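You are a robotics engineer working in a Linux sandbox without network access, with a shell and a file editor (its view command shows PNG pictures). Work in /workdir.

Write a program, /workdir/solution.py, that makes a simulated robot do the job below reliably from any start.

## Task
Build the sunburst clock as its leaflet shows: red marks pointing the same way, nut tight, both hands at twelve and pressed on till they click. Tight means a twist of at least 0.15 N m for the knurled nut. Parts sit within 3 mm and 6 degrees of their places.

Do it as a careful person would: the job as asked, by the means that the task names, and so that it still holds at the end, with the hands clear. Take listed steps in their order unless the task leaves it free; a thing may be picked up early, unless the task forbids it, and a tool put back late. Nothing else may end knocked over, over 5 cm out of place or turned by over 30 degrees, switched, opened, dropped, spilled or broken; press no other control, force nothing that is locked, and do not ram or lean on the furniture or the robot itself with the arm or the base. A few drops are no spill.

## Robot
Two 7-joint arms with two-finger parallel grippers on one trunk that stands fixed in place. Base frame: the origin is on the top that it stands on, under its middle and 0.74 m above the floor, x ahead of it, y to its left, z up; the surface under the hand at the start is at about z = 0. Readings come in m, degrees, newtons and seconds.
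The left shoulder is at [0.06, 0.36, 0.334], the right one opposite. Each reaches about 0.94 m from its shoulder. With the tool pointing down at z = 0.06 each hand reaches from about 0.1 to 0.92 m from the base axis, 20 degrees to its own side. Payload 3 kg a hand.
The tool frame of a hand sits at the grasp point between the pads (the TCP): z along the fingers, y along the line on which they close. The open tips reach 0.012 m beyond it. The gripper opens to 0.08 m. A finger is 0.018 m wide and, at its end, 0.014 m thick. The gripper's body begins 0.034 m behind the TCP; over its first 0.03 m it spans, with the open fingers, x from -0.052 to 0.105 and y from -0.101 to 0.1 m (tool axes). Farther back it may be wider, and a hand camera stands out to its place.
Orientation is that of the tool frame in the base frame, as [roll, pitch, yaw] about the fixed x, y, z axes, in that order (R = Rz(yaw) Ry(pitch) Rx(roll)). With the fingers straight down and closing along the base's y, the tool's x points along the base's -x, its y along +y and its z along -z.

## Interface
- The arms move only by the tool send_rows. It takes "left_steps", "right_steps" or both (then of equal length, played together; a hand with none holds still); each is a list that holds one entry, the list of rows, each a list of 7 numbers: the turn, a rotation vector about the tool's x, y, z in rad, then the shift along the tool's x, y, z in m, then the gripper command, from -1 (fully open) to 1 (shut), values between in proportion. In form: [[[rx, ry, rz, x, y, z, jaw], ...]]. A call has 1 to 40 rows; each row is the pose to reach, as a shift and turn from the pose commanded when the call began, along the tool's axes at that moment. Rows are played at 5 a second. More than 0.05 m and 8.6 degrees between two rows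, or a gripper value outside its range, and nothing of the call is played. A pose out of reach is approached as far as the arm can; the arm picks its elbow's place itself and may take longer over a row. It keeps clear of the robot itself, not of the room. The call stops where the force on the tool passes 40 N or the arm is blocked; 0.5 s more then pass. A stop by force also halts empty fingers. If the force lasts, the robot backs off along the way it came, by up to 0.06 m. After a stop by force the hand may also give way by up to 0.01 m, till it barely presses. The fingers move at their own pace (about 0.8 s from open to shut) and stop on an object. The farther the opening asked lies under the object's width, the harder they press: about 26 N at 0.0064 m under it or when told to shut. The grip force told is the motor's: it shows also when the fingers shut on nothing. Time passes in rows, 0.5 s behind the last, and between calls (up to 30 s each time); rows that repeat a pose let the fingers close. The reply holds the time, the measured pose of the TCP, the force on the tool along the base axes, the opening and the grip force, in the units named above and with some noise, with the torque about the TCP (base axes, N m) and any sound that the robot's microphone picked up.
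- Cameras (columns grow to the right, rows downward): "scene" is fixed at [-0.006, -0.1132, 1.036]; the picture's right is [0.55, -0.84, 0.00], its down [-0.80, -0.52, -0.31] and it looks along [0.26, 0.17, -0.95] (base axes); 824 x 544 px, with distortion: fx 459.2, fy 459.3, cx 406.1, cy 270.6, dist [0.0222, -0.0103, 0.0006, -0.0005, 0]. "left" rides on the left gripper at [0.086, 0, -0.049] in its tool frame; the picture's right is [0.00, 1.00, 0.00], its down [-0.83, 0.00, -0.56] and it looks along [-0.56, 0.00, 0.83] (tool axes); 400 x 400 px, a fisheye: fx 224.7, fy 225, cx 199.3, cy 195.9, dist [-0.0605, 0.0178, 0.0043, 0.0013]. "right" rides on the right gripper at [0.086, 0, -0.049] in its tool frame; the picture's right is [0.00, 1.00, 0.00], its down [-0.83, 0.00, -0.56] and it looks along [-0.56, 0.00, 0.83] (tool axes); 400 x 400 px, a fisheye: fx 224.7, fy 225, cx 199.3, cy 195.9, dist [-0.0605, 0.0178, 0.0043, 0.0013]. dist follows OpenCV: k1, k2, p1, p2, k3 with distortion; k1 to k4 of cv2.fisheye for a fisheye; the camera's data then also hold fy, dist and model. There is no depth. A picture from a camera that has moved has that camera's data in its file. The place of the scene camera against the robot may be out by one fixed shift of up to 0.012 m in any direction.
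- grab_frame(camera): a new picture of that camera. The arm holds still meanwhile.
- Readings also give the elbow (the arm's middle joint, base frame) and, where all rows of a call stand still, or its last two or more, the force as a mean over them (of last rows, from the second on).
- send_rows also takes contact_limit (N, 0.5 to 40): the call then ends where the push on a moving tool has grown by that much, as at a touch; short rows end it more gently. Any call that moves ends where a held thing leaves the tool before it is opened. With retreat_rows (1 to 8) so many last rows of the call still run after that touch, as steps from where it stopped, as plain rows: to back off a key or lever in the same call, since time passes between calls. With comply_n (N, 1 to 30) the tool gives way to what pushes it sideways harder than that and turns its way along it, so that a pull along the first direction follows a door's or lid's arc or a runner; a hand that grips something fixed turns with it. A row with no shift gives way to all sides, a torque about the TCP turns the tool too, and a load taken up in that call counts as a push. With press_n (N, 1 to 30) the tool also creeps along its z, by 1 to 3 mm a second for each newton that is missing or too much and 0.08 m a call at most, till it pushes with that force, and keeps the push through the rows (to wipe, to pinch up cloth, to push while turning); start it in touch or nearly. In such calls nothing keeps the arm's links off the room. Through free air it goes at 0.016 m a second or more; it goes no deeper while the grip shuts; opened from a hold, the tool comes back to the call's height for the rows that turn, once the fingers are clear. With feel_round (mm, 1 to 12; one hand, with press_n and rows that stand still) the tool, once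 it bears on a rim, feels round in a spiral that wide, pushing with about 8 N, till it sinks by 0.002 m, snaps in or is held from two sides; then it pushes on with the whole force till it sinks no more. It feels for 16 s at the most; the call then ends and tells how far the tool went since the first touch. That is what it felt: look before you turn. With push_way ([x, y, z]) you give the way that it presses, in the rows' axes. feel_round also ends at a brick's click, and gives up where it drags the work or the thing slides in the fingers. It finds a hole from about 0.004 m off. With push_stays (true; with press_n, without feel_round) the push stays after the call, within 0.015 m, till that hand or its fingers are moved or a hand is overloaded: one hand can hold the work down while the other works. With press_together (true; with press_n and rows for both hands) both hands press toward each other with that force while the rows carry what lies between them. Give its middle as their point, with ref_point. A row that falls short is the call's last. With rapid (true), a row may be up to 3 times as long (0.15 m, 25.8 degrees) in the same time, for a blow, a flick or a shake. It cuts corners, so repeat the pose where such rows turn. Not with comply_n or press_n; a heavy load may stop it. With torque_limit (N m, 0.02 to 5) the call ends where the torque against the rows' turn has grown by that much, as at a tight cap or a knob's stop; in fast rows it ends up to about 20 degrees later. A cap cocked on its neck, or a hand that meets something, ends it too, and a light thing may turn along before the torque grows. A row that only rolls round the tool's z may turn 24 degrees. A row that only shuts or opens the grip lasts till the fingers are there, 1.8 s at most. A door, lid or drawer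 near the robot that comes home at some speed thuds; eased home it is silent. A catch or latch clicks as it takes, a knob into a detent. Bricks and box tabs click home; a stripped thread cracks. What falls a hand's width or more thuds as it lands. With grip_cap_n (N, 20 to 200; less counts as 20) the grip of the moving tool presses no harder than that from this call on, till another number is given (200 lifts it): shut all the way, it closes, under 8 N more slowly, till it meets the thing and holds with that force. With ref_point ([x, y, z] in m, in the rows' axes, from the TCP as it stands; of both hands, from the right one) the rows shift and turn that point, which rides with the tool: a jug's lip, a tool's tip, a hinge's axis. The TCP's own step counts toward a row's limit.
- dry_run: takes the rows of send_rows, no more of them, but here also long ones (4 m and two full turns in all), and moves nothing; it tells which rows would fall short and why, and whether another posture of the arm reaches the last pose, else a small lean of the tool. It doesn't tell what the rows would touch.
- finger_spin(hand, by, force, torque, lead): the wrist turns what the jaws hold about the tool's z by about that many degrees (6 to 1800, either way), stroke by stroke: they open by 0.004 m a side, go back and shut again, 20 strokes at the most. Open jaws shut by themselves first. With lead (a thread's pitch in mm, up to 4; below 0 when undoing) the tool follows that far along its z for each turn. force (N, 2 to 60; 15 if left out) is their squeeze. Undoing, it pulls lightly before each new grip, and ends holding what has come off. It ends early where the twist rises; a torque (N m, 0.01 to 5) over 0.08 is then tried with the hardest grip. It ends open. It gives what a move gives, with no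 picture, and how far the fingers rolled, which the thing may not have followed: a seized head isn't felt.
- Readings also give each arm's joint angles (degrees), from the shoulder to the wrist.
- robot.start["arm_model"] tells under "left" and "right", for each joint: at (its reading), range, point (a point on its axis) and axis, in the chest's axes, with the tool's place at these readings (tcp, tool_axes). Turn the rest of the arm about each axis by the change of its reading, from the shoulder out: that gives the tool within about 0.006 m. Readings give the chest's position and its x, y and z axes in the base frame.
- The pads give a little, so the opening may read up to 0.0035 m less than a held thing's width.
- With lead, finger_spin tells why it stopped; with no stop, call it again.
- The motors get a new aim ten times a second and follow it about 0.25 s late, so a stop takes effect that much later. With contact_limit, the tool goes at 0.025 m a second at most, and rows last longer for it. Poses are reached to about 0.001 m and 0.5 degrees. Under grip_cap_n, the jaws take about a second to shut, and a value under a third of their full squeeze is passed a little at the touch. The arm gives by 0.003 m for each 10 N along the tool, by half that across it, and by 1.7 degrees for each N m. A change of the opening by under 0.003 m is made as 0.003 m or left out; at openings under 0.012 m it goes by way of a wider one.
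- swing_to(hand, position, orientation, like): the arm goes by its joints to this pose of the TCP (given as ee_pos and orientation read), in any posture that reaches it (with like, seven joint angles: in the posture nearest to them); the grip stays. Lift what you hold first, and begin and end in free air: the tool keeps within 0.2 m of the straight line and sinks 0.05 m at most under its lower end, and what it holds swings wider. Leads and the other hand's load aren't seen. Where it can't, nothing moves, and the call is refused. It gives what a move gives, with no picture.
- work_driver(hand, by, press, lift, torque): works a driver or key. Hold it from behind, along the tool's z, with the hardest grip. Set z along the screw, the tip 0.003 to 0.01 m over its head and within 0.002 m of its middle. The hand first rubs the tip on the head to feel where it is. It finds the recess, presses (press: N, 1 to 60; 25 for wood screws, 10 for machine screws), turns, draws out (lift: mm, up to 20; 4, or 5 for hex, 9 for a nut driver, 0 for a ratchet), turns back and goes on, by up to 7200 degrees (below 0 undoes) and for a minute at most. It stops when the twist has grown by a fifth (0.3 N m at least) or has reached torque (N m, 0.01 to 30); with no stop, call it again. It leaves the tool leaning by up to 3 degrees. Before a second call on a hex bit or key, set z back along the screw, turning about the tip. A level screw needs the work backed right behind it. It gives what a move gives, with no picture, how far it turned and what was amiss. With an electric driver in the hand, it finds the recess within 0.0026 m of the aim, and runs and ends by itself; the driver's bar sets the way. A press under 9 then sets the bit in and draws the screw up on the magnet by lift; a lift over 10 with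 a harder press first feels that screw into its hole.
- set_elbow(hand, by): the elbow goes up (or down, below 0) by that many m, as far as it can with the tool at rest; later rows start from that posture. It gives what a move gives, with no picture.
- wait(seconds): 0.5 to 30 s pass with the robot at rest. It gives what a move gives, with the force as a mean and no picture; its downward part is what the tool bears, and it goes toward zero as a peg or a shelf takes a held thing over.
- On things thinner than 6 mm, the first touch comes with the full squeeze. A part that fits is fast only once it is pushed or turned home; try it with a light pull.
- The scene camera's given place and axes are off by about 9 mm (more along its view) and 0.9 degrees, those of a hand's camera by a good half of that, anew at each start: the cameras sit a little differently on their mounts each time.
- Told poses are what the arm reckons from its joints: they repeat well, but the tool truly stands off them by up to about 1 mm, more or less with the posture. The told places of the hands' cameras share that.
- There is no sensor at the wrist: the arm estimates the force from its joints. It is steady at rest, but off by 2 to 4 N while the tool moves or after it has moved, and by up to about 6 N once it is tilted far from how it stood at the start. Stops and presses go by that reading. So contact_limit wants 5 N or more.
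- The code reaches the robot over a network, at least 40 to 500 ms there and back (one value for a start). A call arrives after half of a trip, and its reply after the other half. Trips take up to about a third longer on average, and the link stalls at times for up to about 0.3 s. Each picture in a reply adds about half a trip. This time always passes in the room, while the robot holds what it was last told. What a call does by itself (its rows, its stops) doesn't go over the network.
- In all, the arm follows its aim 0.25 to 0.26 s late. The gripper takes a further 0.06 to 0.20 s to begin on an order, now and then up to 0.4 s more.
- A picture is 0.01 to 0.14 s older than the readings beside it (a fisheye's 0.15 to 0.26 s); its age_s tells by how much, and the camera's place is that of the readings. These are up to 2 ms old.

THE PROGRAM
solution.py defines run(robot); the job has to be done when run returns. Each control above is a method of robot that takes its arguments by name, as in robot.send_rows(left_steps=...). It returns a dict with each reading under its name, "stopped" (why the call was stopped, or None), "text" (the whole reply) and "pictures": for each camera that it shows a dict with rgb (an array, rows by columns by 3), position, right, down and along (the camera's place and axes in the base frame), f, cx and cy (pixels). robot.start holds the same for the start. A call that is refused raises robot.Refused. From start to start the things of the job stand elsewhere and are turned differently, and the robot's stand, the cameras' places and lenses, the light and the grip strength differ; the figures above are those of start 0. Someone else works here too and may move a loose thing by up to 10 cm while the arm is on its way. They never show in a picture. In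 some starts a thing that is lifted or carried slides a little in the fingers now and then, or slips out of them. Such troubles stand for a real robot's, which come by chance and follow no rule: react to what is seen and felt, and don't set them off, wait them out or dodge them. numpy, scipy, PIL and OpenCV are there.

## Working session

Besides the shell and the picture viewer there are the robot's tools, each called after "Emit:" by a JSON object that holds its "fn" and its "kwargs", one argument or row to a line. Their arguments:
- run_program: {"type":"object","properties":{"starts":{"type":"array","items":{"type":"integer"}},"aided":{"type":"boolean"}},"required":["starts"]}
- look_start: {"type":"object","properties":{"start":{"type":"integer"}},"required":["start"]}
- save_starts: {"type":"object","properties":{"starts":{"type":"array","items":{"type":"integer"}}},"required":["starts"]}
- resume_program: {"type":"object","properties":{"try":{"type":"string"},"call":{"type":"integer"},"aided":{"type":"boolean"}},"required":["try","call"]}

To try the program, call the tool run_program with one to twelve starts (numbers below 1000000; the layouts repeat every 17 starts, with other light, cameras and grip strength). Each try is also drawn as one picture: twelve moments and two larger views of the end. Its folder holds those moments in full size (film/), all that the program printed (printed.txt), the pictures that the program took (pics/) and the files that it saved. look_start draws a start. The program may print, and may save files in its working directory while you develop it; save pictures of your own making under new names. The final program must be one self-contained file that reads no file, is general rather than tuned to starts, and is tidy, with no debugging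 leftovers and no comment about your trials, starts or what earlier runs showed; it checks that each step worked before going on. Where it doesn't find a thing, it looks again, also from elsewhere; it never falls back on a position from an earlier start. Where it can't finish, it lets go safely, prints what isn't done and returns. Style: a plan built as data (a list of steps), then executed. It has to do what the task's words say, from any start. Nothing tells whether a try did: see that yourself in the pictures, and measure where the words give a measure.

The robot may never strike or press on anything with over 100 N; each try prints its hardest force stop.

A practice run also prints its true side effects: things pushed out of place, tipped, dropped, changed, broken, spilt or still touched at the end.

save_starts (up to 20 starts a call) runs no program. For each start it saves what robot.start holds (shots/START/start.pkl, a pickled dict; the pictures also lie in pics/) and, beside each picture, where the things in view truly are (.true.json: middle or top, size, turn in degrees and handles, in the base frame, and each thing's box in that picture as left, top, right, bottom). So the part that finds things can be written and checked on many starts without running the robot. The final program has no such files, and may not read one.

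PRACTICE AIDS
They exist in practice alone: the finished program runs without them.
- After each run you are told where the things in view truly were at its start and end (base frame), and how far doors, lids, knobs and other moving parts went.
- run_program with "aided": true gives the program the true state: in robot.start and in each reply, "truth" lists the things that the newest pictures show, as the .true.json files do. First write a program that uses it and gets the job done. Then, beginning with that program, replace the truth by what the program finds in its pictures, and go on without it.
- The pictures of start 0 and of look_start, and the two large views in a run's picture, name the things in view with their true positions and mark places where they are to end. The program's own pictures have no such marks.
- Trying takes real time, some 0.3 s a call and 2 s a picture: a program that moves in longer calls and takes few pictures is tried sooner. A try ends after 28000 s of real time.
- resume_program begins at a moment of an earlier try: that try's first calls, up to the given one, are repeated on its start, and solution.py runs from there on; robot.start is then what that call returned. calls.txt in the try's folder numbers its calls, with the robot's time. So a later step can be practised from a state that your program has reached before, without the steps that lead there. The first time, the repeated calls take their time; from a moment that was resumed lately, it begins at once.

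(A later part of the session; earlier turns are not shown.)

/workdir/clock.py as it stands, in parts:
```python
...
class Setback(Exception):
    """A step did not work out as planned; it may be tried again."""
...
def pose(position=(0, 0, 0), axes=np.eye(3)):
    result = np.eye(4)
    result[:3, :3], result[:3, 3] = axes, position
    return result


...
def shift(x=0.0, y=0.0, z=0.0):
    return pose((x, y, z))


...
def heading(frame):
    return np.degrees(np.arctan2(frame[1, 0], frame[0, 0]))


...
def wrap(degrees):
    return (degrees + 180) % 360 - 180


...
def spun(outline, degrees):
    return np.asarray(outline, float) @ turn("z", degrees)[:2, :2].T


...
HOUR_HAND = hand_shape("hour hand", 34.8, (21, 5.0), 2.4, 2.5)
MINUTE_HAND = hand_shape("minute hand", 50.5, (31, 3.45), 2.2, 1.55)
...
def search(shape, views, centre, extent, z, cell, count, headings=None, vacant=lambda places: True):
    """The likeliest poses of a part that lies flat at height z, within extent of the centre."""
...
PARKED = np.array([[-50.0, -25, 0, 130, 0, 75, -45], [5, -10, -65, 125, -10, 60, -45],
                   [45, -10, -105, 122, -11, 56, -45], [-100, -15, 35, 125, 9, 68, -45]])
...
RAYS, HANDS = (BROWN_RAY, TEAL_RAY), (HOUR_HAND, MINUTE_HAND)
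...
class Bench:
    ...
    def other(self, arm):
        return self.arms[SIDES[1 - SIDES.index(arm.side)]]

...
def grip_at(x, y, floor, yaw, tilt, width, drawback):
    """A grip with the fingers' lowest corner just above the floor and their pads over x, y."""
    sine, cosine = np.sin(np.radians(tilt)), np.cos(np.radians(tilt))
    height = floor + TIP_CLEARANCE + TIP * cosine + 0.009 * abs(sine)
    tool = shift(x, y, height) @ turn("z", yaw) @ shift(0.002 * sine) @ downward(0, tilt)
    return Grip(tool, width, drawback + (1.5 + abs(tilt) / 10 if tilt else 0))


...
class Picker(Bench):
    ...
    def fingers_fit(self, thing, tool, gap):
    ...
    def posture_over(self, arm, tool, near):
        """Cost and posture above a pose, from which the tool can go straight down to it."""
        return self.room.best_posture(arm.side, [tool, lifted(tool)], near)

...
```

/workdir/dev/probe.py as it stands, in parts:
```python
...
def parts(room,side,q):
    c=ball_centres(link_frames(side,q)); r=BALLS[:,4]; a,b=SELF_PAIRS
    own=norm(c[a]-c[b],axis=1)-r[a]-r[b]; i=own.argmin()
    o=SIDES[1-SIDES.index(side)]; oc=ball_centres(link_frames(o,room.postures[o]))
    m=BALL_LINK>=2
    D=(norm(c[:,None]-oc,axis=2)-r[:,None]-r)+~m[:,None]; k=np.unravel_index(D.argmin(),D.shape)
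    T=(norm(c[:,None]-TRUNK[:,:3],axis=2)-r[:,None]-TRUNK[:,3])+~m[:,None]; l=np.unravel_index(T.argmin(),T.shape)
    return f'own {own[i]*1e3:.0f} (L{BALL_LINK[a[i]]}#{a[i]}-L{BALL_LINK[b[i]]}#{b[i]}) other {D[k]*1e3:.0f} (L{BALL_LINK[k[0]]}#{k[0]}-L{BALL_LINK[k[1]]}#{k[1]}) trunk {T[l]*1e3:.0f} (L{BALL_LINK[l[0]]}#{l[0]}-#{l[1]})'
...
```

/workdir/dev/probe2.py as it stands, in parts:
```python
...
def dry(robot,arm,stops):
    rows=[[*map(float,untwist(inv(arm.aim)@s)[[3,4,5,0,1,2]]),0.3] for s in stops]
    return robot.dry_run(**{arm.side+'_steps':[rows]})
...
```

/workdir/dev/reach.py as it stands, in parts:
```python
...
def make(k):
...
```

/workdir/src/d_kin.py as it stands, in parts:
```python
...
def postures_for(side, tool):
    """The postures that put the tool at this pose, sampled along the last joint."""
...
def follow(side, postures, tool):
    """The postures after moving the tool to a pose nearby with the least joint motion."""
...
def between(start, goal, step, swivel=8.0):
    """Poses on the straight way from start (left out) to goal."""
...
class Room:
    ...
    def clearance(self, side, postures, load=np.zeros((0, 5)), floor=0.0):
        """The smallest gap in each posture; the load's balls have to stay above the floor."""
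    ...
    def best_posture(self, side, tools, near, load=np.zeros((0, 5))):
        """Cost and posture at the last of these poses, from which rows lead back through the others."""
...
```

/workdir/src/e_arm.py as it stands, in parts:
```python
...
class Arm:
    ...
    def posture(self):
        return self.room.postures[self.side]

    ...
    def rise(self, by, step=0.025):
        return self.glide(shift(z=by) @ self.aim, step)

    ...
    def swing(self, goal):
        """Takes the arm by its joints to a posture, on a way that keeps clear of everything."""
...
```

```bash
cd /workdir/dev; cat > t8.py <<'EOF'
from reach import *
from probe import parts
for k,sh in((0,MINUTE_HAND),(1,MINUTE_HAND),(4,HOUR_HAND),(11,HOUR_HAND),(6,MINUTE_HAND)):
  j=make(k); t=[t for t in j.loose if t.shape is sh][0]; print(k,t.pose[:2,3]*1e3,heading(t.pose),'dist',norm(t.pose[:2,3]-(.06,-.36))*1e3,[(o.shape.name,(o.pose[:2,3]*1e3).round()) for o in j.loose if o.shape not in RAYS])
  res=[]
  for a,park in product(j.arms.values(),PARKED):
    j.room.postures[j.other(a).side]=park
    if a.side=='right' and park[0]!=-50: continue
    for yaw,tilt in product(range(-180,180,15),(-20,-10,0,15,30,38,45)):
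        g=grip_at(0,0,0,yaw,tilt,.02,0); tool=t.pose@g.tool
        P=postures_for(a.side,tool)
        if len(P):
            c=j.room.clearance(a.side,P); res.append((round(c.max()*1e3),a.side,park[0],round(wrap(yaw+heading(t.pose))),tilt,P[c.argmax()],a,park,tool))
  for r in sorted(res,key=lambda r:-r[0])[:5]:
      j.room.postures[j.other(r[6]).side]=r[7]
      print('  ',r[:5],r[5].round(),parts(j.room,r[1],r[5]),round(j.posture_over(r[6],r[8],r[5])[0],1),j.fingers_fit(t,r[8],.023))
EOF
python3 t8.py | sed 's/np.float64//g'
```

```text
0 [  34.4 -229.3] 35.0 dist 133.15448470146558 [('dial', array([ 284., -364.])), ('nut', array([ 221., -244.])), ('hour hand', array([   6., -135.])), ('minute hand', array([  34., -229.]))]
   (-4, 'right', (-50.0), -115, -20) [  80.   29.    0.  156. -160.  -15.   -5.] own 35 (L0#0-L8#39) other 266 (L4#18-L3#13) trunk 43 (L6#25-#38) inf True
   (-4, 'right', (-50.0), -100, -20) [ -53.  -36.  135.  165. -111.  -27.  -69.] own 26 (L2#9-L5#22) other 266 (L4#18-L3#13) trunk 58 (L4#18-#12) inf True
   (-4, 'right', (-50.0), -85, -20) [ -44.  -37.  131.  164. -113.  -28.  -75.] own 29 (L2#9-L5#22) other 272 (L4#18-L3#13) trunk 33 (L4#18-#12) inf True
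   (-4, 'left', (-50.0), -115, -20) [-114.  -42. -162.  123.  -42.    0.    5.] own 59 (L5#24-L8#42) other 35 (L8#39-L0#0) trunk -3 (L5#23-#38) inf True
   (-4, 'left', (-50.0), -100, -20) [ 67.  42.  17. 119. -70.   4.  47.] own 63 (L5#24-L8#42) other 46 (L8#41-L0#1) trunk 0 (L5#23-#38) inf True
1 [  85.6 -220.4] 108.0 dist 141.88885809778606 [('dial', array([ 409., -141.])), ('nut', array([ 284., -172.])), ('hour hand', array([236., -90.])), ('minute hand', array([  86., -220.]))]
   (3, 'right', (-50.0), -117, -10) [  68.   20.  -13.  168. -127.   -4.  -61.] own 42 (L0#0-L8#41) other 334 (L3#15-L3#15) trunk 93 (L8#32-#40) inf True
   (3, 'right', (-50.0), -87, -10) [ -91.  -23.  163.  162. -152.   -6.  -49.] own 42 (L0#0-L8#41) other 290 (L4#18-L3#14) trunk 74 (L8#43-#40) inf True
   (3, 'left', (-50.0), -117, -10) [-120.  -40. -158.  122.  -33.   15.   -9.] own 63 (L5#24-L8#42) other 42 (L8#41-L0#0) trunk 37 (L5#23-#38) inf True
   (3, 'left', (-50.0), -87, -10) [-22. -85. 108. 117. 102.  65. -49.] own 49 (L5#24-L8#32) other 42 (L8#41-L0#0) trunk 9 (L5#19-#6) inf True
   (3, 'left', (5.0), -117, -10) [-120.  -40. -158.  122.  -33.   15.   -9.] own 63 (L5#24-L8#42) other 37 (L6#27-L2#9) trunk 37 (L5#23-#38) inf True
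4 [  46.  -246.8] -158.0 dist 114.10898012179945 [('dial', array([ 382., -277.])), ('nut', array([  90., -115.])), ('hour hand', array([  46., -247.])), ('minute hand', array([ 251., -390.]))]
   (-12, 'right', (-50.0), -113, -20) [ 101.   29.  -34.  168. -115.  -18.  -65.] own 22 (L1#5-L5#23) other 292 (L4#18-L3#13) trunk 98 (L3#15-#16) inf True
   (-12, 'right', (-50.0), -98, -20) [ 74.  30.  24. 159. 153. -14.  43.] own 27 (L0#1-L8#41) other 257 (L4#18-L3#13) trunk 7 (L5#23-#38) inf True
   (-12, 'right', (-50.0), -83, -20) [ 111.   29.  -24.  160. -147.  -15.  -43.] own 27 (L0#1-L8#41) other 257 (L4#18-L3#13) trunk 50 (L6#25-#38) inf True
   (-12, 'left', (-50.0), -113, -20) [ 96.  40.   1. 118.  57.   6. -73.] own 45 (L5#24-L8#32) other 27 (L8#41-L0#1) trunk 26 (L5#19-#10) inf True
   (-12, 'left', (-50.0), -98, -20) [ 89.  40.   5. 123.  17.  -3. -23.] own 57 (L5#23-L8#32) other 27 (L8#41-L0#1) trunk 21 (L5#20-#8) inf True
11 [ 167.4 -260.2] -100.0 dist 146.62517761828687 [('dial', array([ 383., -248.])), ('nut', array([  99., -117.])), ('hour hand', array([ 167., -260.])), ('minute hand', array([ 146., -211.]))]
   (8, 'right', (-50.0), -160, -10) [  31.   23.   -7.  162. -148.   -6.  -27.] own 47 (L0#0-L8#41) other 402 (L3#15-L3#15) trunk 161 (L8#31-#40) 4.4 True
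   (8, 'right', (-50.0), -115, -10) [  57.   23.  -20.  161. -152.   -7.  -55.] own 47 (L5#24-L8#40) other 346 (L3#15-L3#15) trunk 160 (L8#32-#40) 4.5 True
   (8, 'left', (-50.0), -160, -10) [-145.  -57. -136.  105.  -46.   38.  -57.] own 46 (L5#24-L8#32) other 34 (L6#27-L2#9) trunk 125 (L5#23-#38) inf True
   (8, 'left', (-50.0), -115, -10) [-118.  -43. -164.  112.  -13.   19.  -29.] own 55 (L5#23-L8#32) other 35 (L6#27-L2#9) trunk 101 (L5#23-#38) inf True
   (8, 'left', (5.0), -160, -10) [-145.  -57. -136.  105.  -46.   38.  -57.] own 46 (L5#24-L8#32) other 47 (L8#41-L0#0) trunk 125 (L5#23-#38) 2.9 True
6 [ 206.  -310.7] 147.0 dist 154.12561311192636 [('dial', array([ 359., -236.])), ('nut', array([255., -91.])), ('hour hand', array([102., -53.])), ('minute hand', array([ 206., -311.]))]
   (13, 'right', (-50.0), 177, -10) [   9.   24.   -2.  159. -161.   -8.   -9.] own 54 (L0#0-L8#41) other 474 (L3#15-L3#15) trunk 229 (L2#9-#7) 3.7 True
   (13, 'right', (-50.0), -168, -10) [-159.  -21.  157.  167. -121.   -7.  -73.] own 45 (L5#24-L8#40) other 462 (L3#15-L3#15) trunk 230 (L8#32-#38) 4.3 True
   (13, 'right', (-50.0), -153, -10) [  30.   22.  -28.  166. -122.   -7.  -83.] own 42 (L1#7-L5#22) other 439 (L3#15-L3#15) trunk 221 (L8#31-#40) 4.0 True
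   (13, 'right', (-50.0), -138, -10) [-145.  -23.  157.  161. -148.   -8.  -61.] own 46 (L5#24-L8#40) other 412 (L3#15-L3#15) trunk 217 (L8#31-#40) 4.1 True
   (13, 'left', (-50.0), 177, -10) [-141.  -66. -134.   86.  -43.   52.  -87.] own 47 (L5#24-L8#32) other 44 (L5#23-L2#9) trunk 198 (L5#23-#38) inf True
```

```bash
cd /workdir; cat > dev/probe3.py <<'EOF'
from probe2 import *
import re,clock
def run(robot):
    job=Job(robot); job.room.leaflet=shift(.563,.08); rng=np.random.default_rng(1); data=[]
    for a in job.arms.values(): a.rise(.03)
    L,R=job.arms['left'],job.arms['right']; target=np.array([.06,-.36])
    for arm,bearing,rel,park in [(R,97,180,0),(R,50,180,0),(R,10,180,0),(R,50,0,0),(R,97,0,0),(L,97,180,3),(L,60,180,2),(L,80,0,3),(L,60,90,2),(L,60,-90,2)]:
        job.other(arm).park(PARKED[park]); u=spun((1,0),bearing); base_tilt=-15 if rel==180 else 30 if rel==0 else 0
        def at(d,yaw,tilt,z=0): return shift(*(target+u*d),z)@grip_at(0,0,0,bearing+rel+yaw,tilt,0,0).tool
        best=(np.inf,None)
        for d in (.15,.16,.175,.19,.22,.25):
            if best[1] is None: best=job.room.best_posture(arm.side,[at(d,0,base_tilt,.012),at(d+.04,0,base_tilt,.06)],arm.posture)
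        try:
            if best[1] is None: raise Setback('no posture')
            arm.swing(best[1])
        except Setback as e: print(arm.side,bearing,rel,e); continue
        print(arm.side,bearing,rel,arm.posture)
        for tilt in ((-28,-24,-20,-15,-10,0) if rel==180 else (0,15,30,38,45,52) if rel==0 else (-15,0,30)):
            row=[]
            for yaw in (-45,-30,-15,0,15,30,45):
                d0=.25 if abs(rel)==90 or (rel==0 and tilt<20) else .2; st=(d0-.083)/39
                stops=[at(d0-st*k,yaw,tilt) for k in range(40)]
                t=dry(robot,arm,stops)['text']; m=re.search(r'\(row (\d+): ([^;]*); short by ([\d.]+) m and ([\d.]+)',t)
                if not m: row.append('  all   '); continue
                k=int(m[1]); q=arm.posture[None]
                for s in between(arm.aim,stops[0],.02)+stops[:k]: q=follow(arm.side,q,s)
                data.append(dict(side=arm.side,row=k,why=m[2],short=float(m[3]),tool=stops[k-1],u=u,q=q[0],other=job.other(arm).posture.copy(),target=target))
                row.append(f"{(d0-st*(k-1))*1e3:4.0f}+{float(m[3])*1e3:<2.0f}{'B' if 'body' in m[2] else 'O' if 'other' in m[2] else 'j'}")
            print(f'{tilt:4d}',' '.join(row))
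        arm.rise(.05)
    pickle.dump(data,open('guard.pkl','wb'))
EOF
```

```text
(no output)
```

Emit:
{"fn": "run_program", "kwargs": {
  "starts": [5]
}}

```text
start 5: the program ran to its end; ended at 125 s after 339 calls; force stops 0; side effects: none; picture: runs/019_start5/film.png
truly, at the start (base frame, m): clock back middle [0.304, 0.062, 0.028], turned -107.0 degrees; long brown ray middle [0.205, 0.352, 0.014], turned 80.0 degrees; long brown ray middle [0.298, 0.339, 0.014], turned 82.0 degrees; long brown ray middle [0.39, 0.326, 0.014], turned 84.0 degrees; short teal ray middle [0.249, 0.332, 0.014], turned 80.0 degrees; short teal ray middle [0.342, 0.319, 0.014], turned 82.0 degrees; short teal ray middle [0.435, 0.306, 0.014], turned 84.0 degrees; clock dial middle [0.444, -0.258, 0.007], turned -133.0 degrees; knurled nut middle [0.312, -0.175, 0.005], turned -1.0 degrees; short hour hand middle [0.307, -0.236, 0.005], turned 68.0 degrees; long minute hand middle [0.235, -0.258, 0.005], turned -110.0 degrees; clock leaflet middle [0.66, 0.082, 0.133], turned -91.0 degrees; medium tree tier middle [0.445, 0.635, 0.031], turned -108.0 degrees; ray rest middle [0.317, 0.328, 0.005], turned -98.0 degrees; star middle [0.29, 0.5, 0.035], turned -90.0 degrees; yellow peg light middle [0.309, 0.547, 0.025], turned -150.0 degrees
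truly, at the end (base frame, m): clock back middle [0.304, 0.062, 0.028], turned -107.0 degrees; long brown ray middle [0.298, 0.339, 0.014], turned 82.0 degrees; long brown ray middle [0.39, 0.326, 0.014], turned 84.0 degrees; short teal ray middle [0.342, 0.319, 0.014], turned 82.0 degrees; short teal ray middle [0.435, 0.306, 0.014], turned 84.0 degrees; clock dial middle [0.444, -0.258, 0.007], turned -133.0 degrees; knurled nut middle [0.312, -0.175, 0.005], turned -1.0 degrees; short hour hand middle [0.307, -0.236, 0.005], turned 68.0 degrees
6+3 B  143+5 B  155+5 B
   0  158+4 B  152+4 B  152+6 B  152+3 B  152+6 B  155+3 B  173+6 B
right 50 0 [ 29.   -0.3  20.8 165.5   0.   44.9  -0.3]
   0  173+6 B  190+4 B  207+4 B  207+7 B  207+5 B  190+5 B  160+7 B
  15  164+6 j  173+7 B  186+5 B  186+6 B  186+6 B  177+5 B  169+7 B
  30  143+6 B  155+5 B  161+4 B  161+3 B  161+4 B  155+5 B  146+4 B
  38  137+5 B  143+5 B  146+4 B  143+6 B  146+4 B  143+5 B  137+5 B
  45  131+3 B  134+4 B  134+5 B  131+5 B  134+4 B  134+4 B  131+4 B
  52  125+4 B  122+5 B  122+4 B  119+5 B  122+4 B  122+5 B  122+6 B
right 97 0 no posture
left 97 180 [ 51.9  28.9  33.5 133.1 -67.1  16.1  61.1]
 -28  140+3 B  128+3 B  200+19B  200+21B  200+21B  200+18B  200+17B
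 -24  143+3 B  131+4 B  200+13B  200+18B  200+18B  146+6 B  200+15B
 -20  146+4 B  134+5 B  134+5 B  200+12B  200+13B  152+3 B  200+17B
 -15  149+6 B  140+3 B  140+4 B  200+5 B  200+4 B  155+4 B  200+9 B
 -10  155+5 B  143+4 B  143+5 B  140+6 B  143+5 B  158+5 B  179+3 B
   0  173+5 B  155+3 B  152+5 B  149+6 B  152+5 B  167+4 B  185+3 B
left 60 180 [ 48.8  29.4  27.6 131.2 -10.7  12.3 -37.5]
 -28  137+5 B  128+6 B  128+4 B  125+4 B  128+4 B  128+6 B  134+5 B
 -24  140+6 B  134+4 B  131+6 B  128+6 B  131+5 B  134+4 B  140+3 B
 -20  146+3 B  137+4 B  137+4 B  134+4 B  137+4 B  137+4 B  143+4 B
 -15  149+5 B  140+6 B  140+6 B  140+3 B  140+6 B  140+6 B  149+3 B
 -10  155+5 B  146+4 B  146+5 B  143+5 B  146+5 B  146+4 B  152+5 B
   0  173+6 B  155+3 B  155+4 B  152+5 B  155+4 B  152+6 B  164+3 B
left 80 0 [  28.9   34.4   42.6  132.4 -129.4    5.5  -90.6]
   0  169+4 B  186+7 B  207+4 B  207+6 B  207+4 B  190+5 B  173+3 B
  15  152+5 B  173+6 B  186+4 B  186+5 B  186+5 B  177+3 B  156+4 B
  30  143+4 B  155+4 B  158+6 B  158+5 B  161+3 B  155+5 B  146+5 B
  38  137+3 B  143+4 B  146+3 B  143+5 B  146+3 B  143+5 B  200+13B
  45  128+5 B  131+6 B  134+3 B  131+5 B  134+3 B  200+4 B  200+21B
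  52  125+5 B  122+4 B  122+3 B  119+3 B  200+8 j  200+9 B  200+24B
left 60 90 [  50.4   23.4   22.5  134.   -20.7   25.5 -120.1]
 -15  203+4 B  203+6 B  203+7 B  199+7 B  194+5 B  177+4 B  147+6 B
   0  173+5 B  190+4 B  199+7 B  199+7 B  199+6 B  190+4 B  173+6 B
  30  143+7 B  160+7 B  186+6 B  199+6 B  207+4 B  211+7 B  224+4 B
left 60 -90 [ 58.5  22.4  15.2 134.1 -13.7  24.9  55. ]
 -15  147+4 B  173+6 B  194+3 B  199+7 B  207+5 B  203+4 B  186+6 B
   0  160+6 B  186+5 B  199+5 B  203+5 B  199+6 B  186+6 B  164+4 B
  30  207+6 B  216+6 B  211+4 B  199+5 B  186+6 B  164+4 B  143+5 B
```

```bash
cd /workdir; head -45 runs/019_start5/printed.txt
```

```text
right 97 180 [ 133.    21.3  -42.9  153.3 -153.3  -28.8  -32.2]
 -28  140+3 B  128+3 B  200+19B  200+21B  200+30B  200+39B  200+35B
 -24  143+4 B  131+4 B  200+14B  200+18B  200+24B  200+37B  200+29B
 -20  146+4 B  134+4 B  200+5 B  200+12B  200+15B  200+15B  200+24B
 -15  149+6 B  137+6 B  140+3 B  200+5 B  200+5 B  155+4 B  176+3 B
 -10  155+5 B  143+3 B  143+5 B  140+5 B  143+5 B  158+6 B  179+3 B
   0  164+6 B  149+5 B  152+5 B  149+5 B  152+5 B  170+4 B  185+4 B
right 50 180 the right arm found no free way
right 10 180 [  48.5   22.3  -46.1  153.5 -150.7  -29.5  -35.4]
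 -28  128+6 B  128+4 B  125+5 B  200+3 j  125+5 B  128+4 B  140+3 B
 -24  134+4 B  131+5 B  128+6 B  128+4 B  131+4 B  131+5 B  143+3 B
 -20  137+5 B  134+6 B  134+4 B  131+5 B  134+5 B  134+5 B  146+4 B
 -15  143+4 B  140+4 B  140+3 B  137+4 B  140+4 B  140+4 B  152+3 B
 -10  149+3 B  143+6 B  143+5 B  143+3 B  146+3 B  143+5 B  155+5 B
   0  158+4 B  152+4 B  152+6 B  152+3 B  152+6 B  155+3 B  173+6 B
right 50 0 [ 29.   -0.3  20.8 165.5   0.   44.9  -0.3]
   0  173+6 B  190+4 B  207+4 B  207+7 B  207+5 B  190+5 B  160+7 B
  15  164+6 j  173+7 B  186+5 B  186+6 B  186+6 B  177+5 B  169+7 B
  30  143+6 B  155+5 B  161+4 B  161+3 B  161+4 B  155+5 B  146+4 B
  38  137+5 B  143+5 B  146+4 B  143+6 B  146+4 B  143+5 B  137+5 B
  45  131+3 B  134+4 B  134+5 B  131+5 B  134+4 B  134+4 B  131+4 B
  52  125+4 B  122+5 B  122+4 B  119+5 B  122+4 B  122+5 B  122+6 B
right 97 0 no posture
left 97 180 [ 51.9  28.9  33.5 133.1 -67.1  16.1  61.1]
 -28  140+3 B  128+3 B  200+19B  200+21B  200+21B  200+18B  200+17B
 -24  143+3 B  131+4 B  200+13B  200+18B  200+18B  146+6 B  200+15B
 -20  146+4 B  134+5 B  134+5 B  200+12B  200+13B  152+3 B  200+17B
 -15  149+6 B  140+3 B  140+4 B  200+5 B  200+4 B  155+4 B  200+9 B
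 -10  155+5 B  143+4 B  143+5 B  140+6 B  143+5 B  158+5 B  179+3 B
   0  173+5 B  155+3 B  152+5 B  149+6 B  152+5 B  167+4 B  185+3 B
left 60 180 [ 48.8  29.4  27.6 131.2 -10.7  12.3 -37.5]
 -28  137+5 B  128+6 B  128+4 B  125+4 B  128+4 B  128+6 B  134+5 B
 -24  140+6 B  134+4 B  131+6 B  128+6 B  131+5 B  134+4 B  140+3 B
 -20  146+3 B  137+4 B  137+4 B  134+4 B  137+4 B  137+4 B  143+4 B
 -15  149+5 B  140+6 B  140+6 B  140+3 B  140+6 B  140+6 B  149+3 B
 -10  155+5 B  146+4 B  146+5 B  143+5 B  146+5 B  146+4 B  152+5 B
   0  173+6 B  155+3 B  155+4 B  152+5 B  155+4 B  152+6 B  164+3 B
left 80 0 [  28.9   34.4   42.6  132.4 -129.4    5.5  -90.6]
   0  169+4 B  186+7 B  207+4 B  207+6 B  207+4 B  190+5 B  173+3 B
  15  152+5 B  173+6 B  186+4 B  186+5 B  186+5 B  177+3 B  156+4 B
  30  143+4 B  155+4 B  158+6 B  158+5 B  161+3 B  155+5 B  146+5 B
  38  137+3 B  143+4 B  146+3 B  143+5 B  146+3 B  143+5 B  200+13B
  45  128+5 B  131+6 B  134+3 B  131+5 B  134+3 B  200+4 B  200+21B
  52  125+5 B  122+4 B  122+3 B  119+3 B  200+8 j  200+9 B  200+24B
left 60 90 [  50.4   23.4   22.5  134.   -20.7   25.5 -120.1]
```

```bash
cd /workdir; awk '/^== 7/,/^== 9/' runs/015_start7/log.txt | cut -c1-210 | head -90
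```

```text
== 7 dial on, red marks the same way call 215 t=301.2 real=332
choice ('right', np.float64(3.8), 0, -105, array([ 38.,  -1., -25., 161., -68., -12.,  34.]), np.float64(-50.0))
   fit#223 recognise dial q=0.00 n=0 d=[ 0. -0.  0.  0.  0. -0.] at=[ 280.92 -414.23    0.  ]
   fit#235 seek dial q=0.92 n=320 d=[-0.74  0.26  0.29  0.12  0.3   2.1 ] at=[ 280.45 -413.6     0.29]
choice ('right', np.float64(2.8), 0, -105, array([ -8.,  13.,   6., 164., -66.,  -3.,  20.]), np.float64(-50.0))
   fit#241 recognise dial q=0.25 n=19 d=[ 2.41 -1.49 -0.02 -0.01  0.03  3.17] at=[ 281.7  -416.15    0.27]
   fit#241 recognise dial q=0.27 n=19 d=[ 2.74 -1.57 -0.05 -0.01  0.03  2.65] at=[ 281.98 -416.37    0.24]
   fit#253 seek dial q=0.89 n=322 d=[0.26 0.2  0.36 0.08 0.26 2.01] at=[ 280.77 -413.59    0.36]
choice ('right', np.float64(3.8), 0, 0, array([-42.,  15.,  51., 155., 142., -19.,  77.]), np.float64(-50.0))
   fit#257 recognise dial q=0.91 n=150 d=[ 0.11 -0.14  0.12 -0.18  0.26  0.06] at=[ 280.79 -413.76    0.48]
   fit#257 recognise dial q=0.89 n=150 d=[ 0.08 -0.17  0.07 -0.2   0.27  2.08] at=[ 280.75 -413.77    0.43]
 #258 pick r {'contact_limit': 8.0} z=33.0 F=[-1.5, -0.7, 1.1] T=0.02 gap=0.016/0.1 
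   fit#260 pick dial q=0.91 n=132 d=[ 0.14  0.38 -0.13 -0.19  0.31 -0.02] at=[ 281.12 -413.52    0.35]
   fit#260 pick dial q=0.89 n=281 d=[-0.23 -0.27 -0.12 -0.18  0.38 -0.01] at=[ 280.78 -413.63    0.23]
 #261 pick r {'contact_limit': 7.0} z=16.9 F=[-0.8, -0.6, 1.6] T=-0.01 gap=0.016/0.1 
   fit#264 pick dial q=0.91 n=123 d=[ 0.06  0.02  0.05 -0.35  0.28 -0.01] at=[ 280.84 -413.64    0.28]
 #267 swing_to REFUSED it found no way there; nothing moved
 #269 set_down r {'contact_limit': 6.0} z=17.2 F=[-1.5, 0.2, 3.3] T=0.0 gap=0.005/26.3 ['stopped in row 21 (right hand): the force on the tool changed by as much as was asked; the commanded pose now ']
choice ('right', np.float64(4.7), 0, 0, array([-42.,  15.,  51., 155., 142., -19.,  77.]), np.float64(-50.0))
   fit#275 recognise dial q=0.91 n=150 d=[-0.15 -0.53  0.24 -0.14  0.27  0.26] at=[ 280.37 -414.      0.48]
   fit#275 recognise dial q=0.91 n=149 d=[-0.16 -0.53  0.24 -0.15  0.28 -0.71] at=[ 280.37 -414.      0.48]
 #276 pick r {'contact_limit': 8.0} z=33.0 F=[-0.5, -0.9, 2.4] T=0.04 gap=0.015/0.1 
   fit#278 pick dial q=0.88 n=132 d=[ 0.17  0.36  0.13 -0.11  0.33 -0.09] at=[ 280.71 -413.78    0.61]
   fit#278 pick dial q=0.89 n=281 d=[-0.24 -0.32 -0.23 -0.17  0.4   0.02] at=[ 280.34 -413.93    0.37]
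 #279 pick r {'contact_limit': 7.0} z=17.2 F=[-1.9, 0.2, 1.3] T=0.03 gap=0.015/0.0 
 #280 pick r {'contact_limit': 7.0} z=17.5 F=[-1.2, -0.5, 2.0] T=0.0 gap=0.015/0.1 
 #281 pick r {'contact_limit': 7.0} z=16.8 F=[-1.2, -0.3, 1.0] T=0.0 gap=0.015/0.2 
   fit#284 pick dial q=0.90 n=122 d=[ 0.54  0.4   0.03 -0.23  0.31  0.01] at=[ 281.   -413.87    0.41]
 #287 swing_to REFUSED it found no way there; nothing moved
 #289 set_down r {'contact_limit': 6.0} z=15.8 F=[-1.0, -0.3, 2.4] T=-0.01 gap=0.005/25.7 ['stopped in row 21 (right hand): the force on the tool changed by as much as was asked; the commanded pose now ']
choice ('right', np.float64(3.8), 0, -105, array([ 19.,  14., -29., 167., -52.,   4.,  -5.]), np.float64(-50.0))
   fit#299 recognise dial q=0.99 n=141 d=[-0.71  0.29 -0.52  0.18  0.21  0.14] at=[ 279.89 -413.31   -0.15]
   fit#299 recognise dial q=0.98 n=141 d=[ 0.08 -0.98 -0.51  0.17  0.2  -0.64] at=[ 279.89 -413.31   -0.13]
 #300 pick r {'contact_limit': 8.0} z=32.0 F=[-1.8, -0.2, 0.9] T=-0.13 gap=0.015/0.0 
 #301 pick r {'contact_limit': 8.0} z=33.4 F=[-0.3, 0.1, 0.5] T=-0.16 gap=0.015/0.1 
   fit#303 pick dial q=0.95 n=131 d=[-0.08 -0.28  0.29  0.11  0.04 -0.02] at=[ 279.68 -413.5     0.14]
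   fit#303 pick dial q=0.96 n=272 d=[ 0.04  0.26 -0.24  0.21  0.16  0.03] at=[ 279.85 -413.31   -0.09]
 #304 pick r {'contact_limit': 7.0} z=17.0 F=[-2.0, -0.7, 2.4] T=0.07 gap=0.015/0.0 
   fit#307 pick dial q=0.93 n=116 d=[ 0.6   0.31  0.11  0.2   0.3  -0.23] at=[ 280.52 -413.36    0.01]
   fit#312 fit_held dial q=0.91 n=117 d=[-0.16 -0.12  0.05  0.09 -0.06 -0.08] at=[ 0.31 54.62 16.86]
   fit#312 see_back clock back q=0.78 n=221 d=[-0.57  1.25 -0.62 -0.02 -0.1  -0.27] at=[374.58 -25.02  -0.69]
 #313 lower r {'contact_limit': 8.0} z=76.7 F=[-3.2, 0.1, 0.0] T=-0.03 gap=0.0048/26.1 
   fit#315 fit_held dial q=0.97 n=117 d=[ 0.2  -0.28  0.22 -0.05 -0.09  0.12] at=[ 0.53 54.35 16.64]
   fit#315 see_back clock back q=0.71 n=170 d=[0.03 0.12 0.46 0.07 0.09 0.04] at=[374.6  -24.89  -0.24]
 #317 lower r {'contact_limit': 6.0} z=43.0 F=[0.3, -1.0, 3.7] T=0.05 gap=0.0048/26.5 
   offset [ 0.28  0.05  0.47  0.09 -0.2   0.23]
   offset [ 0.28  0.05  0.47  0.09 -0.2   0.23]
   offset [ 0.28  0.05  0.47  0.09 -0.2   0.23]
   fit#321 see_back clock back q=0.77 n=236 d=[ 0.2   0.12 -0.26 -0.02  0.06  0.03] at=[374.79 -24.76  -0.5 ]
   fit#321 in_place dial q=0.93 n=135 d=[ 0.01 -0.27  0.85  0.21 -0.03  0.26] at=[374.93 -25.06  26.34]
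== 8 nut on its thread call 321 t=460.7 real=477
choice ('right', np.float64(1.6), 0, -120, array([ 34.,   4.,  27., 166., -10.,  10.,  10.]), np.float64(-50.0))
   fit#326 recognise nut q=0.97 n=37 d=[-0.05  1.62 -0.71 -0.07  0.03 -0.  ] at=[211.65 -56.47   0.03]
   fit#326 recognise nut q=0.95 n=37 d=[-0.04  1.63 -0.73 -0.07  0.03  0.01] at=[211.67 -56.46   0.01]
 #327 pick r {'contact_limit': 8.0} z=30.0 F=[0.3, -1.4, 1.9] T=-0.04 gap=0.0368/0.1 
   fit#329 pick nut q=1.00 n=37 d=[ 0.06  0.24 -0.06  0.02  0.07 -0.  ] at=[211.71 -56.23  -0.03]
 #330 feel_height r {'contact_limit': 6.0} z=12.5 F=[0.2, -0.6, 1.2] T=0.03 gap=0.0368/0.1 ['stops so far: 1, the hardest at 40 N', 'stopped in row 10 (right hand): the force on the tool passed its limit at 40 
 #331 feel_height r {'press_n': 4} z=12.3 F=[0.1, -0.5, 1.6] T=0.02 gap=0.037/0.1 ['stops so far: 1, the hardest at 40 N']
 #332 ease r {} z=12.3 F=[-0.1, -0.6, 1.7] T=0.02 gap=0.0368/0.0 ['stops so far: 1, the hardest at 40 N']
   fit#329 pick nut q=0.95 n=74 d=[-0.05 -0.11 -0.   -0.01  0.01 -0.  ] at=[211.66 -56.34   0.06]
 #333 pick r {'contact_limit': 7.0} z=13.4 F=[-1.4, -0.7, 0.6] T=0.02 gap=0.0368/0.0 ['stops so far: 1, the hardest at 40 N']
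 #334 pick r {} z=13.3 F=[-1.3, -0.5, 0.5] T=0.02 gap=0.0244/25.9 ['stops so far: 1, the hardest at 40 N']
 #335 look r {} z=13.3 F=[-1.3, -0.5, 0.6] T=0.02 gap=0.0244/25.5 ['stops so far: 1, the hardest at 40 N']
   fit#336 pick nut q=0.97 n=33 d=[ 0.96  0.44  0.    0.12 -0.04 -0.  ] at=[212.62 -55.89   0.06]
 #337 pick r {} z=73.8 F=[-1.6, -1.3, -1.5] T=0.05 gap=0.0244/25.8 ['stops so far: 1, the hardest at 40 N']
 #338 carry_over r {} z=108.0 F=[-1.6, -0.7, 0.5] T=-0.13 gap=0.0244/25.7 ['stops so far: 1, the hardest at 40 N']
 #339 look r {} z=108.9 F=[-2.0, -1.2, 0.4] T=-0.17 gap=0.0244/25.7 ['stops so far: 1, the hardest at 40 N']
   fit#340 fit_held nut q=1.00 n=32 d=[ 0.15 -0.04 -0.01 -0.07  0.08  0.  ] at=[-0.78 -0.09 13.01]
   fit#340 see_back clock back q=0.80 n=282 d=[ 0.03 -0.32 -0.46  0.12 -0.27 -0.15] at=[374.84 -25.07  -0.96]
 #341 lower r {'contact_limit': 8.0} z=73.4 F=[-1.0, -0.2, 0.9] T=-0.04 gap=0.0244/26.2 ['stops so far: 1, the hardest at 40 N']
 #342 lower r {'contact_limit': 8.0} z=72.6 F=[-1.2, -0.9, 1.0] T=-0.04 gap=0.0244/26.0 ['stops so far: 1, the hardest at 40 N']
 #343 look r {} z=72.6 F=[-1.1, -1.0, 1.0] T=-0.04 gap=0.0244/26.2 ['stops so far: 1, the hardest at 40 N']
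   fit#344 fit_held nut q=1.00 n=32 d=[ 0.12 -0.07 -0.   -0.02 -0.07 -0.  ] at=[-0.79 -0.23 13.01]
   fit#344 see_back clock back q=0.74 n=228 d=[-0.01  0.31  0.52 -0.07  0.06  0.04] at=[374.81 -24.76  -0.44]
 #345 lower r {} z=70.6 F=[-1.7, -2.4, 1.1] T=0.01 gap=0.0244/26.0 ['stops so far: 1, the hardest at 40 N']
 #346 lower r {'contact_limit': 6.0} z=49.8 F=[-2.0, -1.3, 2.2] T=-0.07 gap=0.0244/26.1 ['stops so far: 1, the hardest at 40 N', 'stopped in row 23 (right hand): the force on the tool changed by as much as was 
   offset [-0.35 -0.14  0.65  0.01  0.15  0.13]
   offset [-0.35 -0.14  0.65  0.01  0.15  0.13]
   offset [-0.35 -0.14  0.65  0.01  0.15  0.13]
 #347 let_go r {} z=49.7 F=[-0.9, -0.4, 1.3] T=-0.05 gap=0.0343/0.1 ['stops so far: 1, the hardest at 40 N']
 #348 withdraw r {} z=79.9 F=[-0.8, -2.0, -0.1] T=-0.03 gap=0.0343/0.1 ['stops so far: 1, the hardest at 40 N']
 #349 look r {} z=79.7 F=[-0.9, -2.1, 0.0] T=-0.02 gap=0.0343/0.0 ['stops so far: 1, the hardest at 40 N']
   fit#350 see_back clock back q=0.74 n=229 d=[-0.97 -0.62 -0.11  0.02  0.08  0.05] at=[373.88 -25.43  -0.55]
   fit#350 in_place nut q=0.89 n=37 d=[ 0.66  1.35 -0.61  0.12  0.22  0.  ] at=[374.53 -24.14  35.14]
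== 9 nut tight call 350 t=495.4 real=517
```

```bash
cd /workdir; grep -h -E "passed its limit|blocked" runs/01[45]*/log.txt | cut -c1-260; grep -h feel_height runs/01[45]*/log.txt | cut -c1-140; awk '/^== 10/,/^== 12/' runs/015_start7/log.txt | grep -v "fit#" | cut -c1-130 | grep -v "look r\|look l" | head -60
```

```text
 #330 feel_height r {'contact_limit': 6.0} z=12.5 F=[0.2, -0.6, 1.2] T=0.03 gap=0.0368/0.1 ['stops so far: 1, the hardest at 40 N', 'stopped in row 10 (right hand): the force on the tool passed its limit at 40 N (the readings are from after th']
 #499 release_nut r {} z=41.4 F=[-0.1, -1.2, 0.4] T=0.0 gap=0.0363/0.0 ['stops so far: 2, the hardest at 40 N', 'stopped in row 1 (right hand): the force on the tool passed its limit at 40 N (the readings are from after the']
 #678 release_nut r {} z=41.7 F=[-1.5, 0.1, 1.0] T=-0.06 gap=0.0328/0.0 ['stops so far: 3, the hardest at 40 N', 'stopped in row 1 (right hand): the force on the tool passed its limit at 40 N (the readings are from after the']
 #2886 feel_height l {'contact_limit': 6.0} z=12.0 F=[0.6, -1.5, -0.2] T=-0.06 gap=0.0232/0.1 ['stops so far: 4, the hardest at 40 N', 'stopped in row 11 (left hand): the force on the tool passed its limit at 40 N (the readings are from after the']
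 #12 feel_height l {'contact_limit': 6.0} z=12.6 F=[1.1, 0.9, 1.3] T=0.1 gap=0.0367 ['stopped in row 10 (left hand): the force on the tool c
 #13 feel_height l {'press_n': 4} z=12.6 F=[0.9, 1.4, 3.6] T=0.12 gap=0.0367 
 #163 feel_height l {'contact_limit': 6.0} z=12.6 F=[-0.3, 1.4, 5.5] T=0.08 gap=0.0227 
 #164 feel_height l {'press_n': 4} z=12.6 F=[-0.2, 1.0, 6.2] T=-0.01 gap=0.0227 
 #198 feel_height r {'contact_limit': 6.0} z=12.4 F=[0.1, -1.2, 2.0] T=0.12 gap=0.0234 ['stopped in row 10 (right hand): the force on the to
 #199 feel_height r {'press_n': 4} z=12.4 F=[0.3, -1.0, 4.1] T=0.13 gap=0.0234 
 #226 feel_height r {'contact_limit': 6.0} z=12.3 F=[0.0, -2.1, 1.3] T=0.07 gap=0.0238 ['stopped in row 10 (right hand): the force on the to
 #227 feel_height r {'press_n': 4} z=12.3 F=[2.0, -1.7, 3.5] T=0.1 gap=0.0238 
 #255 feel_height l {'contact_limit': 6.0} z=12.5 F=[-0.1, -0.5, 0.7] T=0.1 gap=0.0368/0.0 ['stopped in row 10 (left hand): the force on the
 #256 feel_height l {'press_n': 4} z=12.4 F=[-1.9, 0.1, 3.3] T=0.07 gap=0.0368/1.1 
 #330 feel_height r {'contact_limit': 6.0} z=12.5 F=[0.2, -0.6, 1.2] T=0.03 gap=0.0368/0.1 ['stops so far: 1, the hardest at 40 N', 'stopped
 #331 feel_height r {'press_n': 4} z=12.3 F=[0.1, -0.5, 1.6] T=0.02 gap=0.037/0.1 ['stops so far: 1, the hardest at 40 N']
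 #2886 feel_height l {'contact_limit': 6.0} z=12.0 F=[0.6, -1.5, -0.2] T=-0.06 gap=0.0232/0.1 ['stops so far: 4, the hardest at 40 N', 'stop
 #2887 feel_height l {'press_n': 4} z=12.0 F=[0.3, 0.4, 4.7] T=-0.09 gap=0.0232/0.7 ['stops so far: 4, the hardest at 40 N']
 #2930 feel_height l {'contact_limit': 6.0} z=11.7 F=[0.1, -1.9, 0.7] T=-0.15 gap=0.0234/0.2 ['stops so far: 4, the hardest at 40 N', 'stopp
 #2931 feel_height l {'press_n': 4} z=11.7 F=[-0.5, 0.1, 4.6] T=-0.2 gap=0.0234/0.5 ['stops so far: 4, the hardest at 40 N']
== 10 hour hand at twelve call 2877 t=3526.8 real=6263
choice ('left', np.float64(1.4), np.float64(0.0), 0, array([ 58.,  26.,  21., 130., -19.,  28.,   5.]), np.float64(-50.0))
 #2878 approach l {} z=79.6 F=[0.7, -1.5, 0.3] T=-0.2 gap=0.0232/0.1 ['stops so far: 3, the hardest at 40 N']
 #2879 approach l {} z=116.5 F=[1.5, -1.2, -1.1] T=-0.15 gap=0.0232/0.2 ['stops so far: 3, the hardest at 40 N']
 #2880 approach l {} z=73.7 F=[0.7, -2.3, -0.3] T=-0.07 gap=0.0232/0.0 ['stops so far: 3, the hardest at 40 N']
 #2883 pick l {'contact_limit': 8.0} z=29.7 F=[0.3, -0.8, 1.1] T=-0.07 gap=0.0232/0.1 ['stops so far: 3, the hardest at 40 N']
 #2886 feel_height l {'contact_limit': 6.0} z=12.0 F=[0.6, -1.5, -0.2] T=-0.06 gap=0.0232/0.1 ['stops so far: 4, the hardest at 40
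 #2887 feel_height l {'press_n': 4} z=12.0 F=[0.3, 0.4, 4.7] T=-0.09 gap=0.0232/0.7 ['stops so far: 4, the hardest at 40 N']
 #2888 ease l {} z=12.0 F=[0.4, -0.5, 2.5] T=-0.07 gap=0.0232/0.1 ['stops so far: 4, the hardest at 40 N']
 #2889 pick l {'contact_limit': 7.0} z=12.7 F=[0.2, -1.5, -1.0] T=-0.11 gap=0.0232/0.1 ['stops so far: 4, the hardest at 40 N']
 #2890 pick l {} z=12.7 F=[0.1, -1.5, -1.1] T=-0.1 gap=0.0112/25.7 ['stops so far: 4, the hardest at 40 N']
 #2893 pick l {} z=73.3 F=[0.9, -0.6, -1.1] T=-0.16 gap=0.0112/26.1 ['stops so far: 4, the hardest at 40 N']
 #2894 carry_over l {} z=112.3 F=[1.2, -0.5, 1.2] T=-0.19 gap=0.0112/26.1 ['stops so far: 4, the hardest at 40 N']
 #2897 lower l {'contact_limit': 8.0} z=73.0 F=[-0.1, -0.1, -0.1] T=-0.28 gap=0.0112/26.1 ['stops so far: 4, the hardest at 40 N']
 #2900 lower l {} z=70.5 F=[-0.1, -1.2, -1.0] T=-0.2 gap=0.0112/25.5 ['stops so far: 4, the hardest at 40 N']
 #2901 lower l {'contact_limit': 6.0} z=52.7 F=[1.6, -1.9, 1.0] T=-0.14 gap=0.0112/25.9 ['stops so far: 4, the hardest at 40 N', '
   offset [-0.33 -0.47  0.7  -0.4   0.16 -0.53]
   offset [-0.33 -0.47  0.7  -0.4   0.16 -0.53]
   offset [-0.33 -0.47  0.7  -0.4   0.16 -0.53]
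   offset [-0.29 -0.28  0.87 -0.37  0.25  0.01]
 #2904 press_on l {} z=52.8 F=[1.7, -2.0, 0.8] T=-0.13 gap=0.0112/26.0 ['stops so far: 4, the hardest at 40 N']
 #2905 press_home l {'press_n': 16} z=49.6 F=[-2.7, 0.3, 13.9] T=-0.05 gap=0.0112/25.9 ['stops so far: 4, the hardest at 40 N']
 #2906 press_home l {'press_n': 19} z=49.6 F=[-4.5, 2.0, 19.9] T=-0.07 gap=0.0112/25.6 ['stops so far: 4, the hardest at 40 N']
 #2907 press_home l {'press_n': 22} z=49.6 F=[-5.2, 2.5, 22.5] T=-0.01 gap=0.0112/26.3 ['stops so far: 4, the hardest at 40 N']
 #2908 ease l {} z=49.7 F=[-0.2, -2.3, 5.3] T=-0.05 gap=0.0112/25.8 ['stops so far: 4, the hardest at 40 N']
 #2909 let_go l {} z=49.8 F=[0.8, -2.0, -0.4] T=-0.01 gap=0.0211/0.0 ['stops so far: 4, the hardest at 40 N']
 #2910 withdraw l {} z=78.4 F=[0.8, -1.2, -0.6] T=-0.04 gap=0.0211/0.1 ['stops so far: 4, the hardest at 40 N']
 #2911 stand_on_axis l {} z=78.3 F=[1.0, -1.1, -0.5] T=-0.04 gap=0.0063/0.0 ['stops so far: 4, the hardest at 40 N']
 #2912 stand_on_axis l {} z=120.6 F=[-0.3, -1.7, -0.3] T=-0.12 gap=0.0063/0.0 ['stops so far: 4, the hardest at 40 N']
 #2915 stand_on_axis l {'contact_limit': 8.0} z=75.7 F=[0.7, 0.3, -1.2] T=0.03 gap=0.0063/0.1 ['stops so far: 4, the hardest at 40
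 #2916 push_with_tips l {'contact_limit': 6.0} z=61.5 F=[0.1, -1.0, 0.5] T=-0.11 gap=0.0063/0.0 ['stops so far: 4, the hardest at 
 #2917 press_home l {'press_n': 22} z=60.1 F=[-4.4, 5.2, 22.5] T=-0.07 gap=0.0067/1.5 ['heard: snap', 'stops so far: 4, the hardes
 #2918 ease l {} z=60.2 F=[0.0, -1.9, 5.3] T=-0.04 gap=0.0064/0.5 ['stops so far: 4, the hardest at 40 N']
 #2919 withdraw l {} z=77.6 F=[0.6, -2.1, -1.1] T=-0.19 gap=0.0063/0.2 ['stops so far: 4, the hardest at 40 N']
== 11 minute hand at twelve call 2921 t=3585.3 real=6326
choice ('left', np.float64(1.7), np.float64(0.0), 0, array([ 59.,  42.,  10.,  98., -10.,  41., -10.]), np.float64(-50.0))
 #2922 approach l {} z=78.6 F=[0.4, -1.8, -0.6] T=-0.17 gap=0.0232/0.0 ['stops so far: 4, the hardest at 40 N']
 #2923 approach l {} z=117.3 F=[0.3, -0.3, 0.6] T=-0.13 gap=0.0232/0.1 ['stops so far: 4, the hardest at 40 N']
 #2924 approach l {} z=73.7 F=[1.2, -1.0, -0.1] T=-0.14 gap=0.0232/0.1 ['stops so far: 4, the hardest at 40 N']
 #2927 pick l {'contact_limit': 8.0} z=29.3 F=[0.1, -1.1, 0.1] T=-0.26 gap=0.0232/0.1 ['stops so far: 4, the hardest at 40 N']
 #2930 feel_height l {'contact_limit': 6.0} z=11.7 F=[0.1, -1.9, 0.7] T=-0.15 gap=0.0234/0.2 ['stops so far: 4, the hardest at 40 
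 #2931 feel_height l {'press_n': 4} z=11.7 F=[-0.5, 0.1, 4.6] T=-0.2 gap=0.0234/0.5 ['stops so far: 4, the hardest at 40 N']
 #2932 ease l {} z=11.7 F=[0.0, -1.5, 1.5] T=-0.15 gap=0.0234/0.1 ['stops so far: 4, the hardest at 40 N']
 #2933 pick l {'contact_limit': 7.0} z=12.7 F=[0.7, -1.3, 0.3] T=-0.16 gap=0.0232/0.1 ['stops so far: 4, the hardest at 40 N']
 #2934 pick l {} z=12.7 F=[0.0, -0.9, 0.7] T=-0.14 gap=0.0112/26.1 ['stops so far: 4, the hardest at 40 N']
 #2937 pick l {} z=73.0 F=[0.1, -2.0, -1.0] T=-0.16 gap=0.0112/26.0 ['stops so far: 4, the hardest at 40 N']
 #2938 carry_over l {} z=120.8 F=[0.0, -1.1, 0.4] T=-0.19 gap=0.0112/26.4 ['stops so far: 4, the hardest at 40 N']
 #2941 lower l {'contact_limit': 8.0} z=73.3 F=[-0.3, -2.3, -0.2] T=0.02 gap=0.0112/25.9 ['stops so far: 4, the hardest at 40 N']
 #2944 lower l {} z=72.0 F=[0.2, -1.8, 0.0] T=0.0 gap=0.0112/25.5 ['stops so far: 4, the hardest at 40 N']
 #2945 lower l {'contact_limit': 6.0} z=62.4 F=[0.4, -0.4, 4.5] T=-0.1 gap=0.0112/26.3 ['stops so far: 4, the hardest at 40 N']
   offset [-0.92  0.12  0.87 -0.04 -0.14 -0.55]
   offset [-0.92  0.12  0.87 -0.04 -0.14 -0.55]
   offset [-0.92  0.12  0.87 -0.04 -0.14 -0.55]
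   offset [-1.27 -0.61  1.    0.05 -0.18  0.44]
 #2948 press_on l {} z=62.4 F=[0.6, -0.7, 4.4] T=-0.1 gap=0.0112/25.8 ['stops so far: 4, the hardest at 40 N']
 #2949 press_home l {'press_n': 16} z=60.0 F=[-4.5, 1.7, 16.5] T=-0.1 gap=0.0112/26.1 ['stops so far: 4, the hardest at 40 N']
 #2950 press_home l {'press_n': 19} z=59.9 F=[-5.3, 2.5, 19.3] T=-0.1 gap=0.0112/25.9 ['stops so far: 4, the hardest at 40 N']
 #2951 press_home l {'press_n': 22} z=59.9 F=[-6.0, 3.2, 21.8] T=-0.1 gap=0.0113/26.2 ['stops so far: 4, the hardest at 40 N']
 #2952 ease l {} z=60.1 F=[0.6, -1.1, 6.5] T=-0.11 gap=0.0112/26.6 ['stops so far: 4, the hardest at 40 N']
 #2953 let_go l {} z=60.2 F=[0.5, -1.5, -0.5] T=-0.15 gap=0.0211/0.1 ['stops so far: 4, the hardest at 40 N']
```

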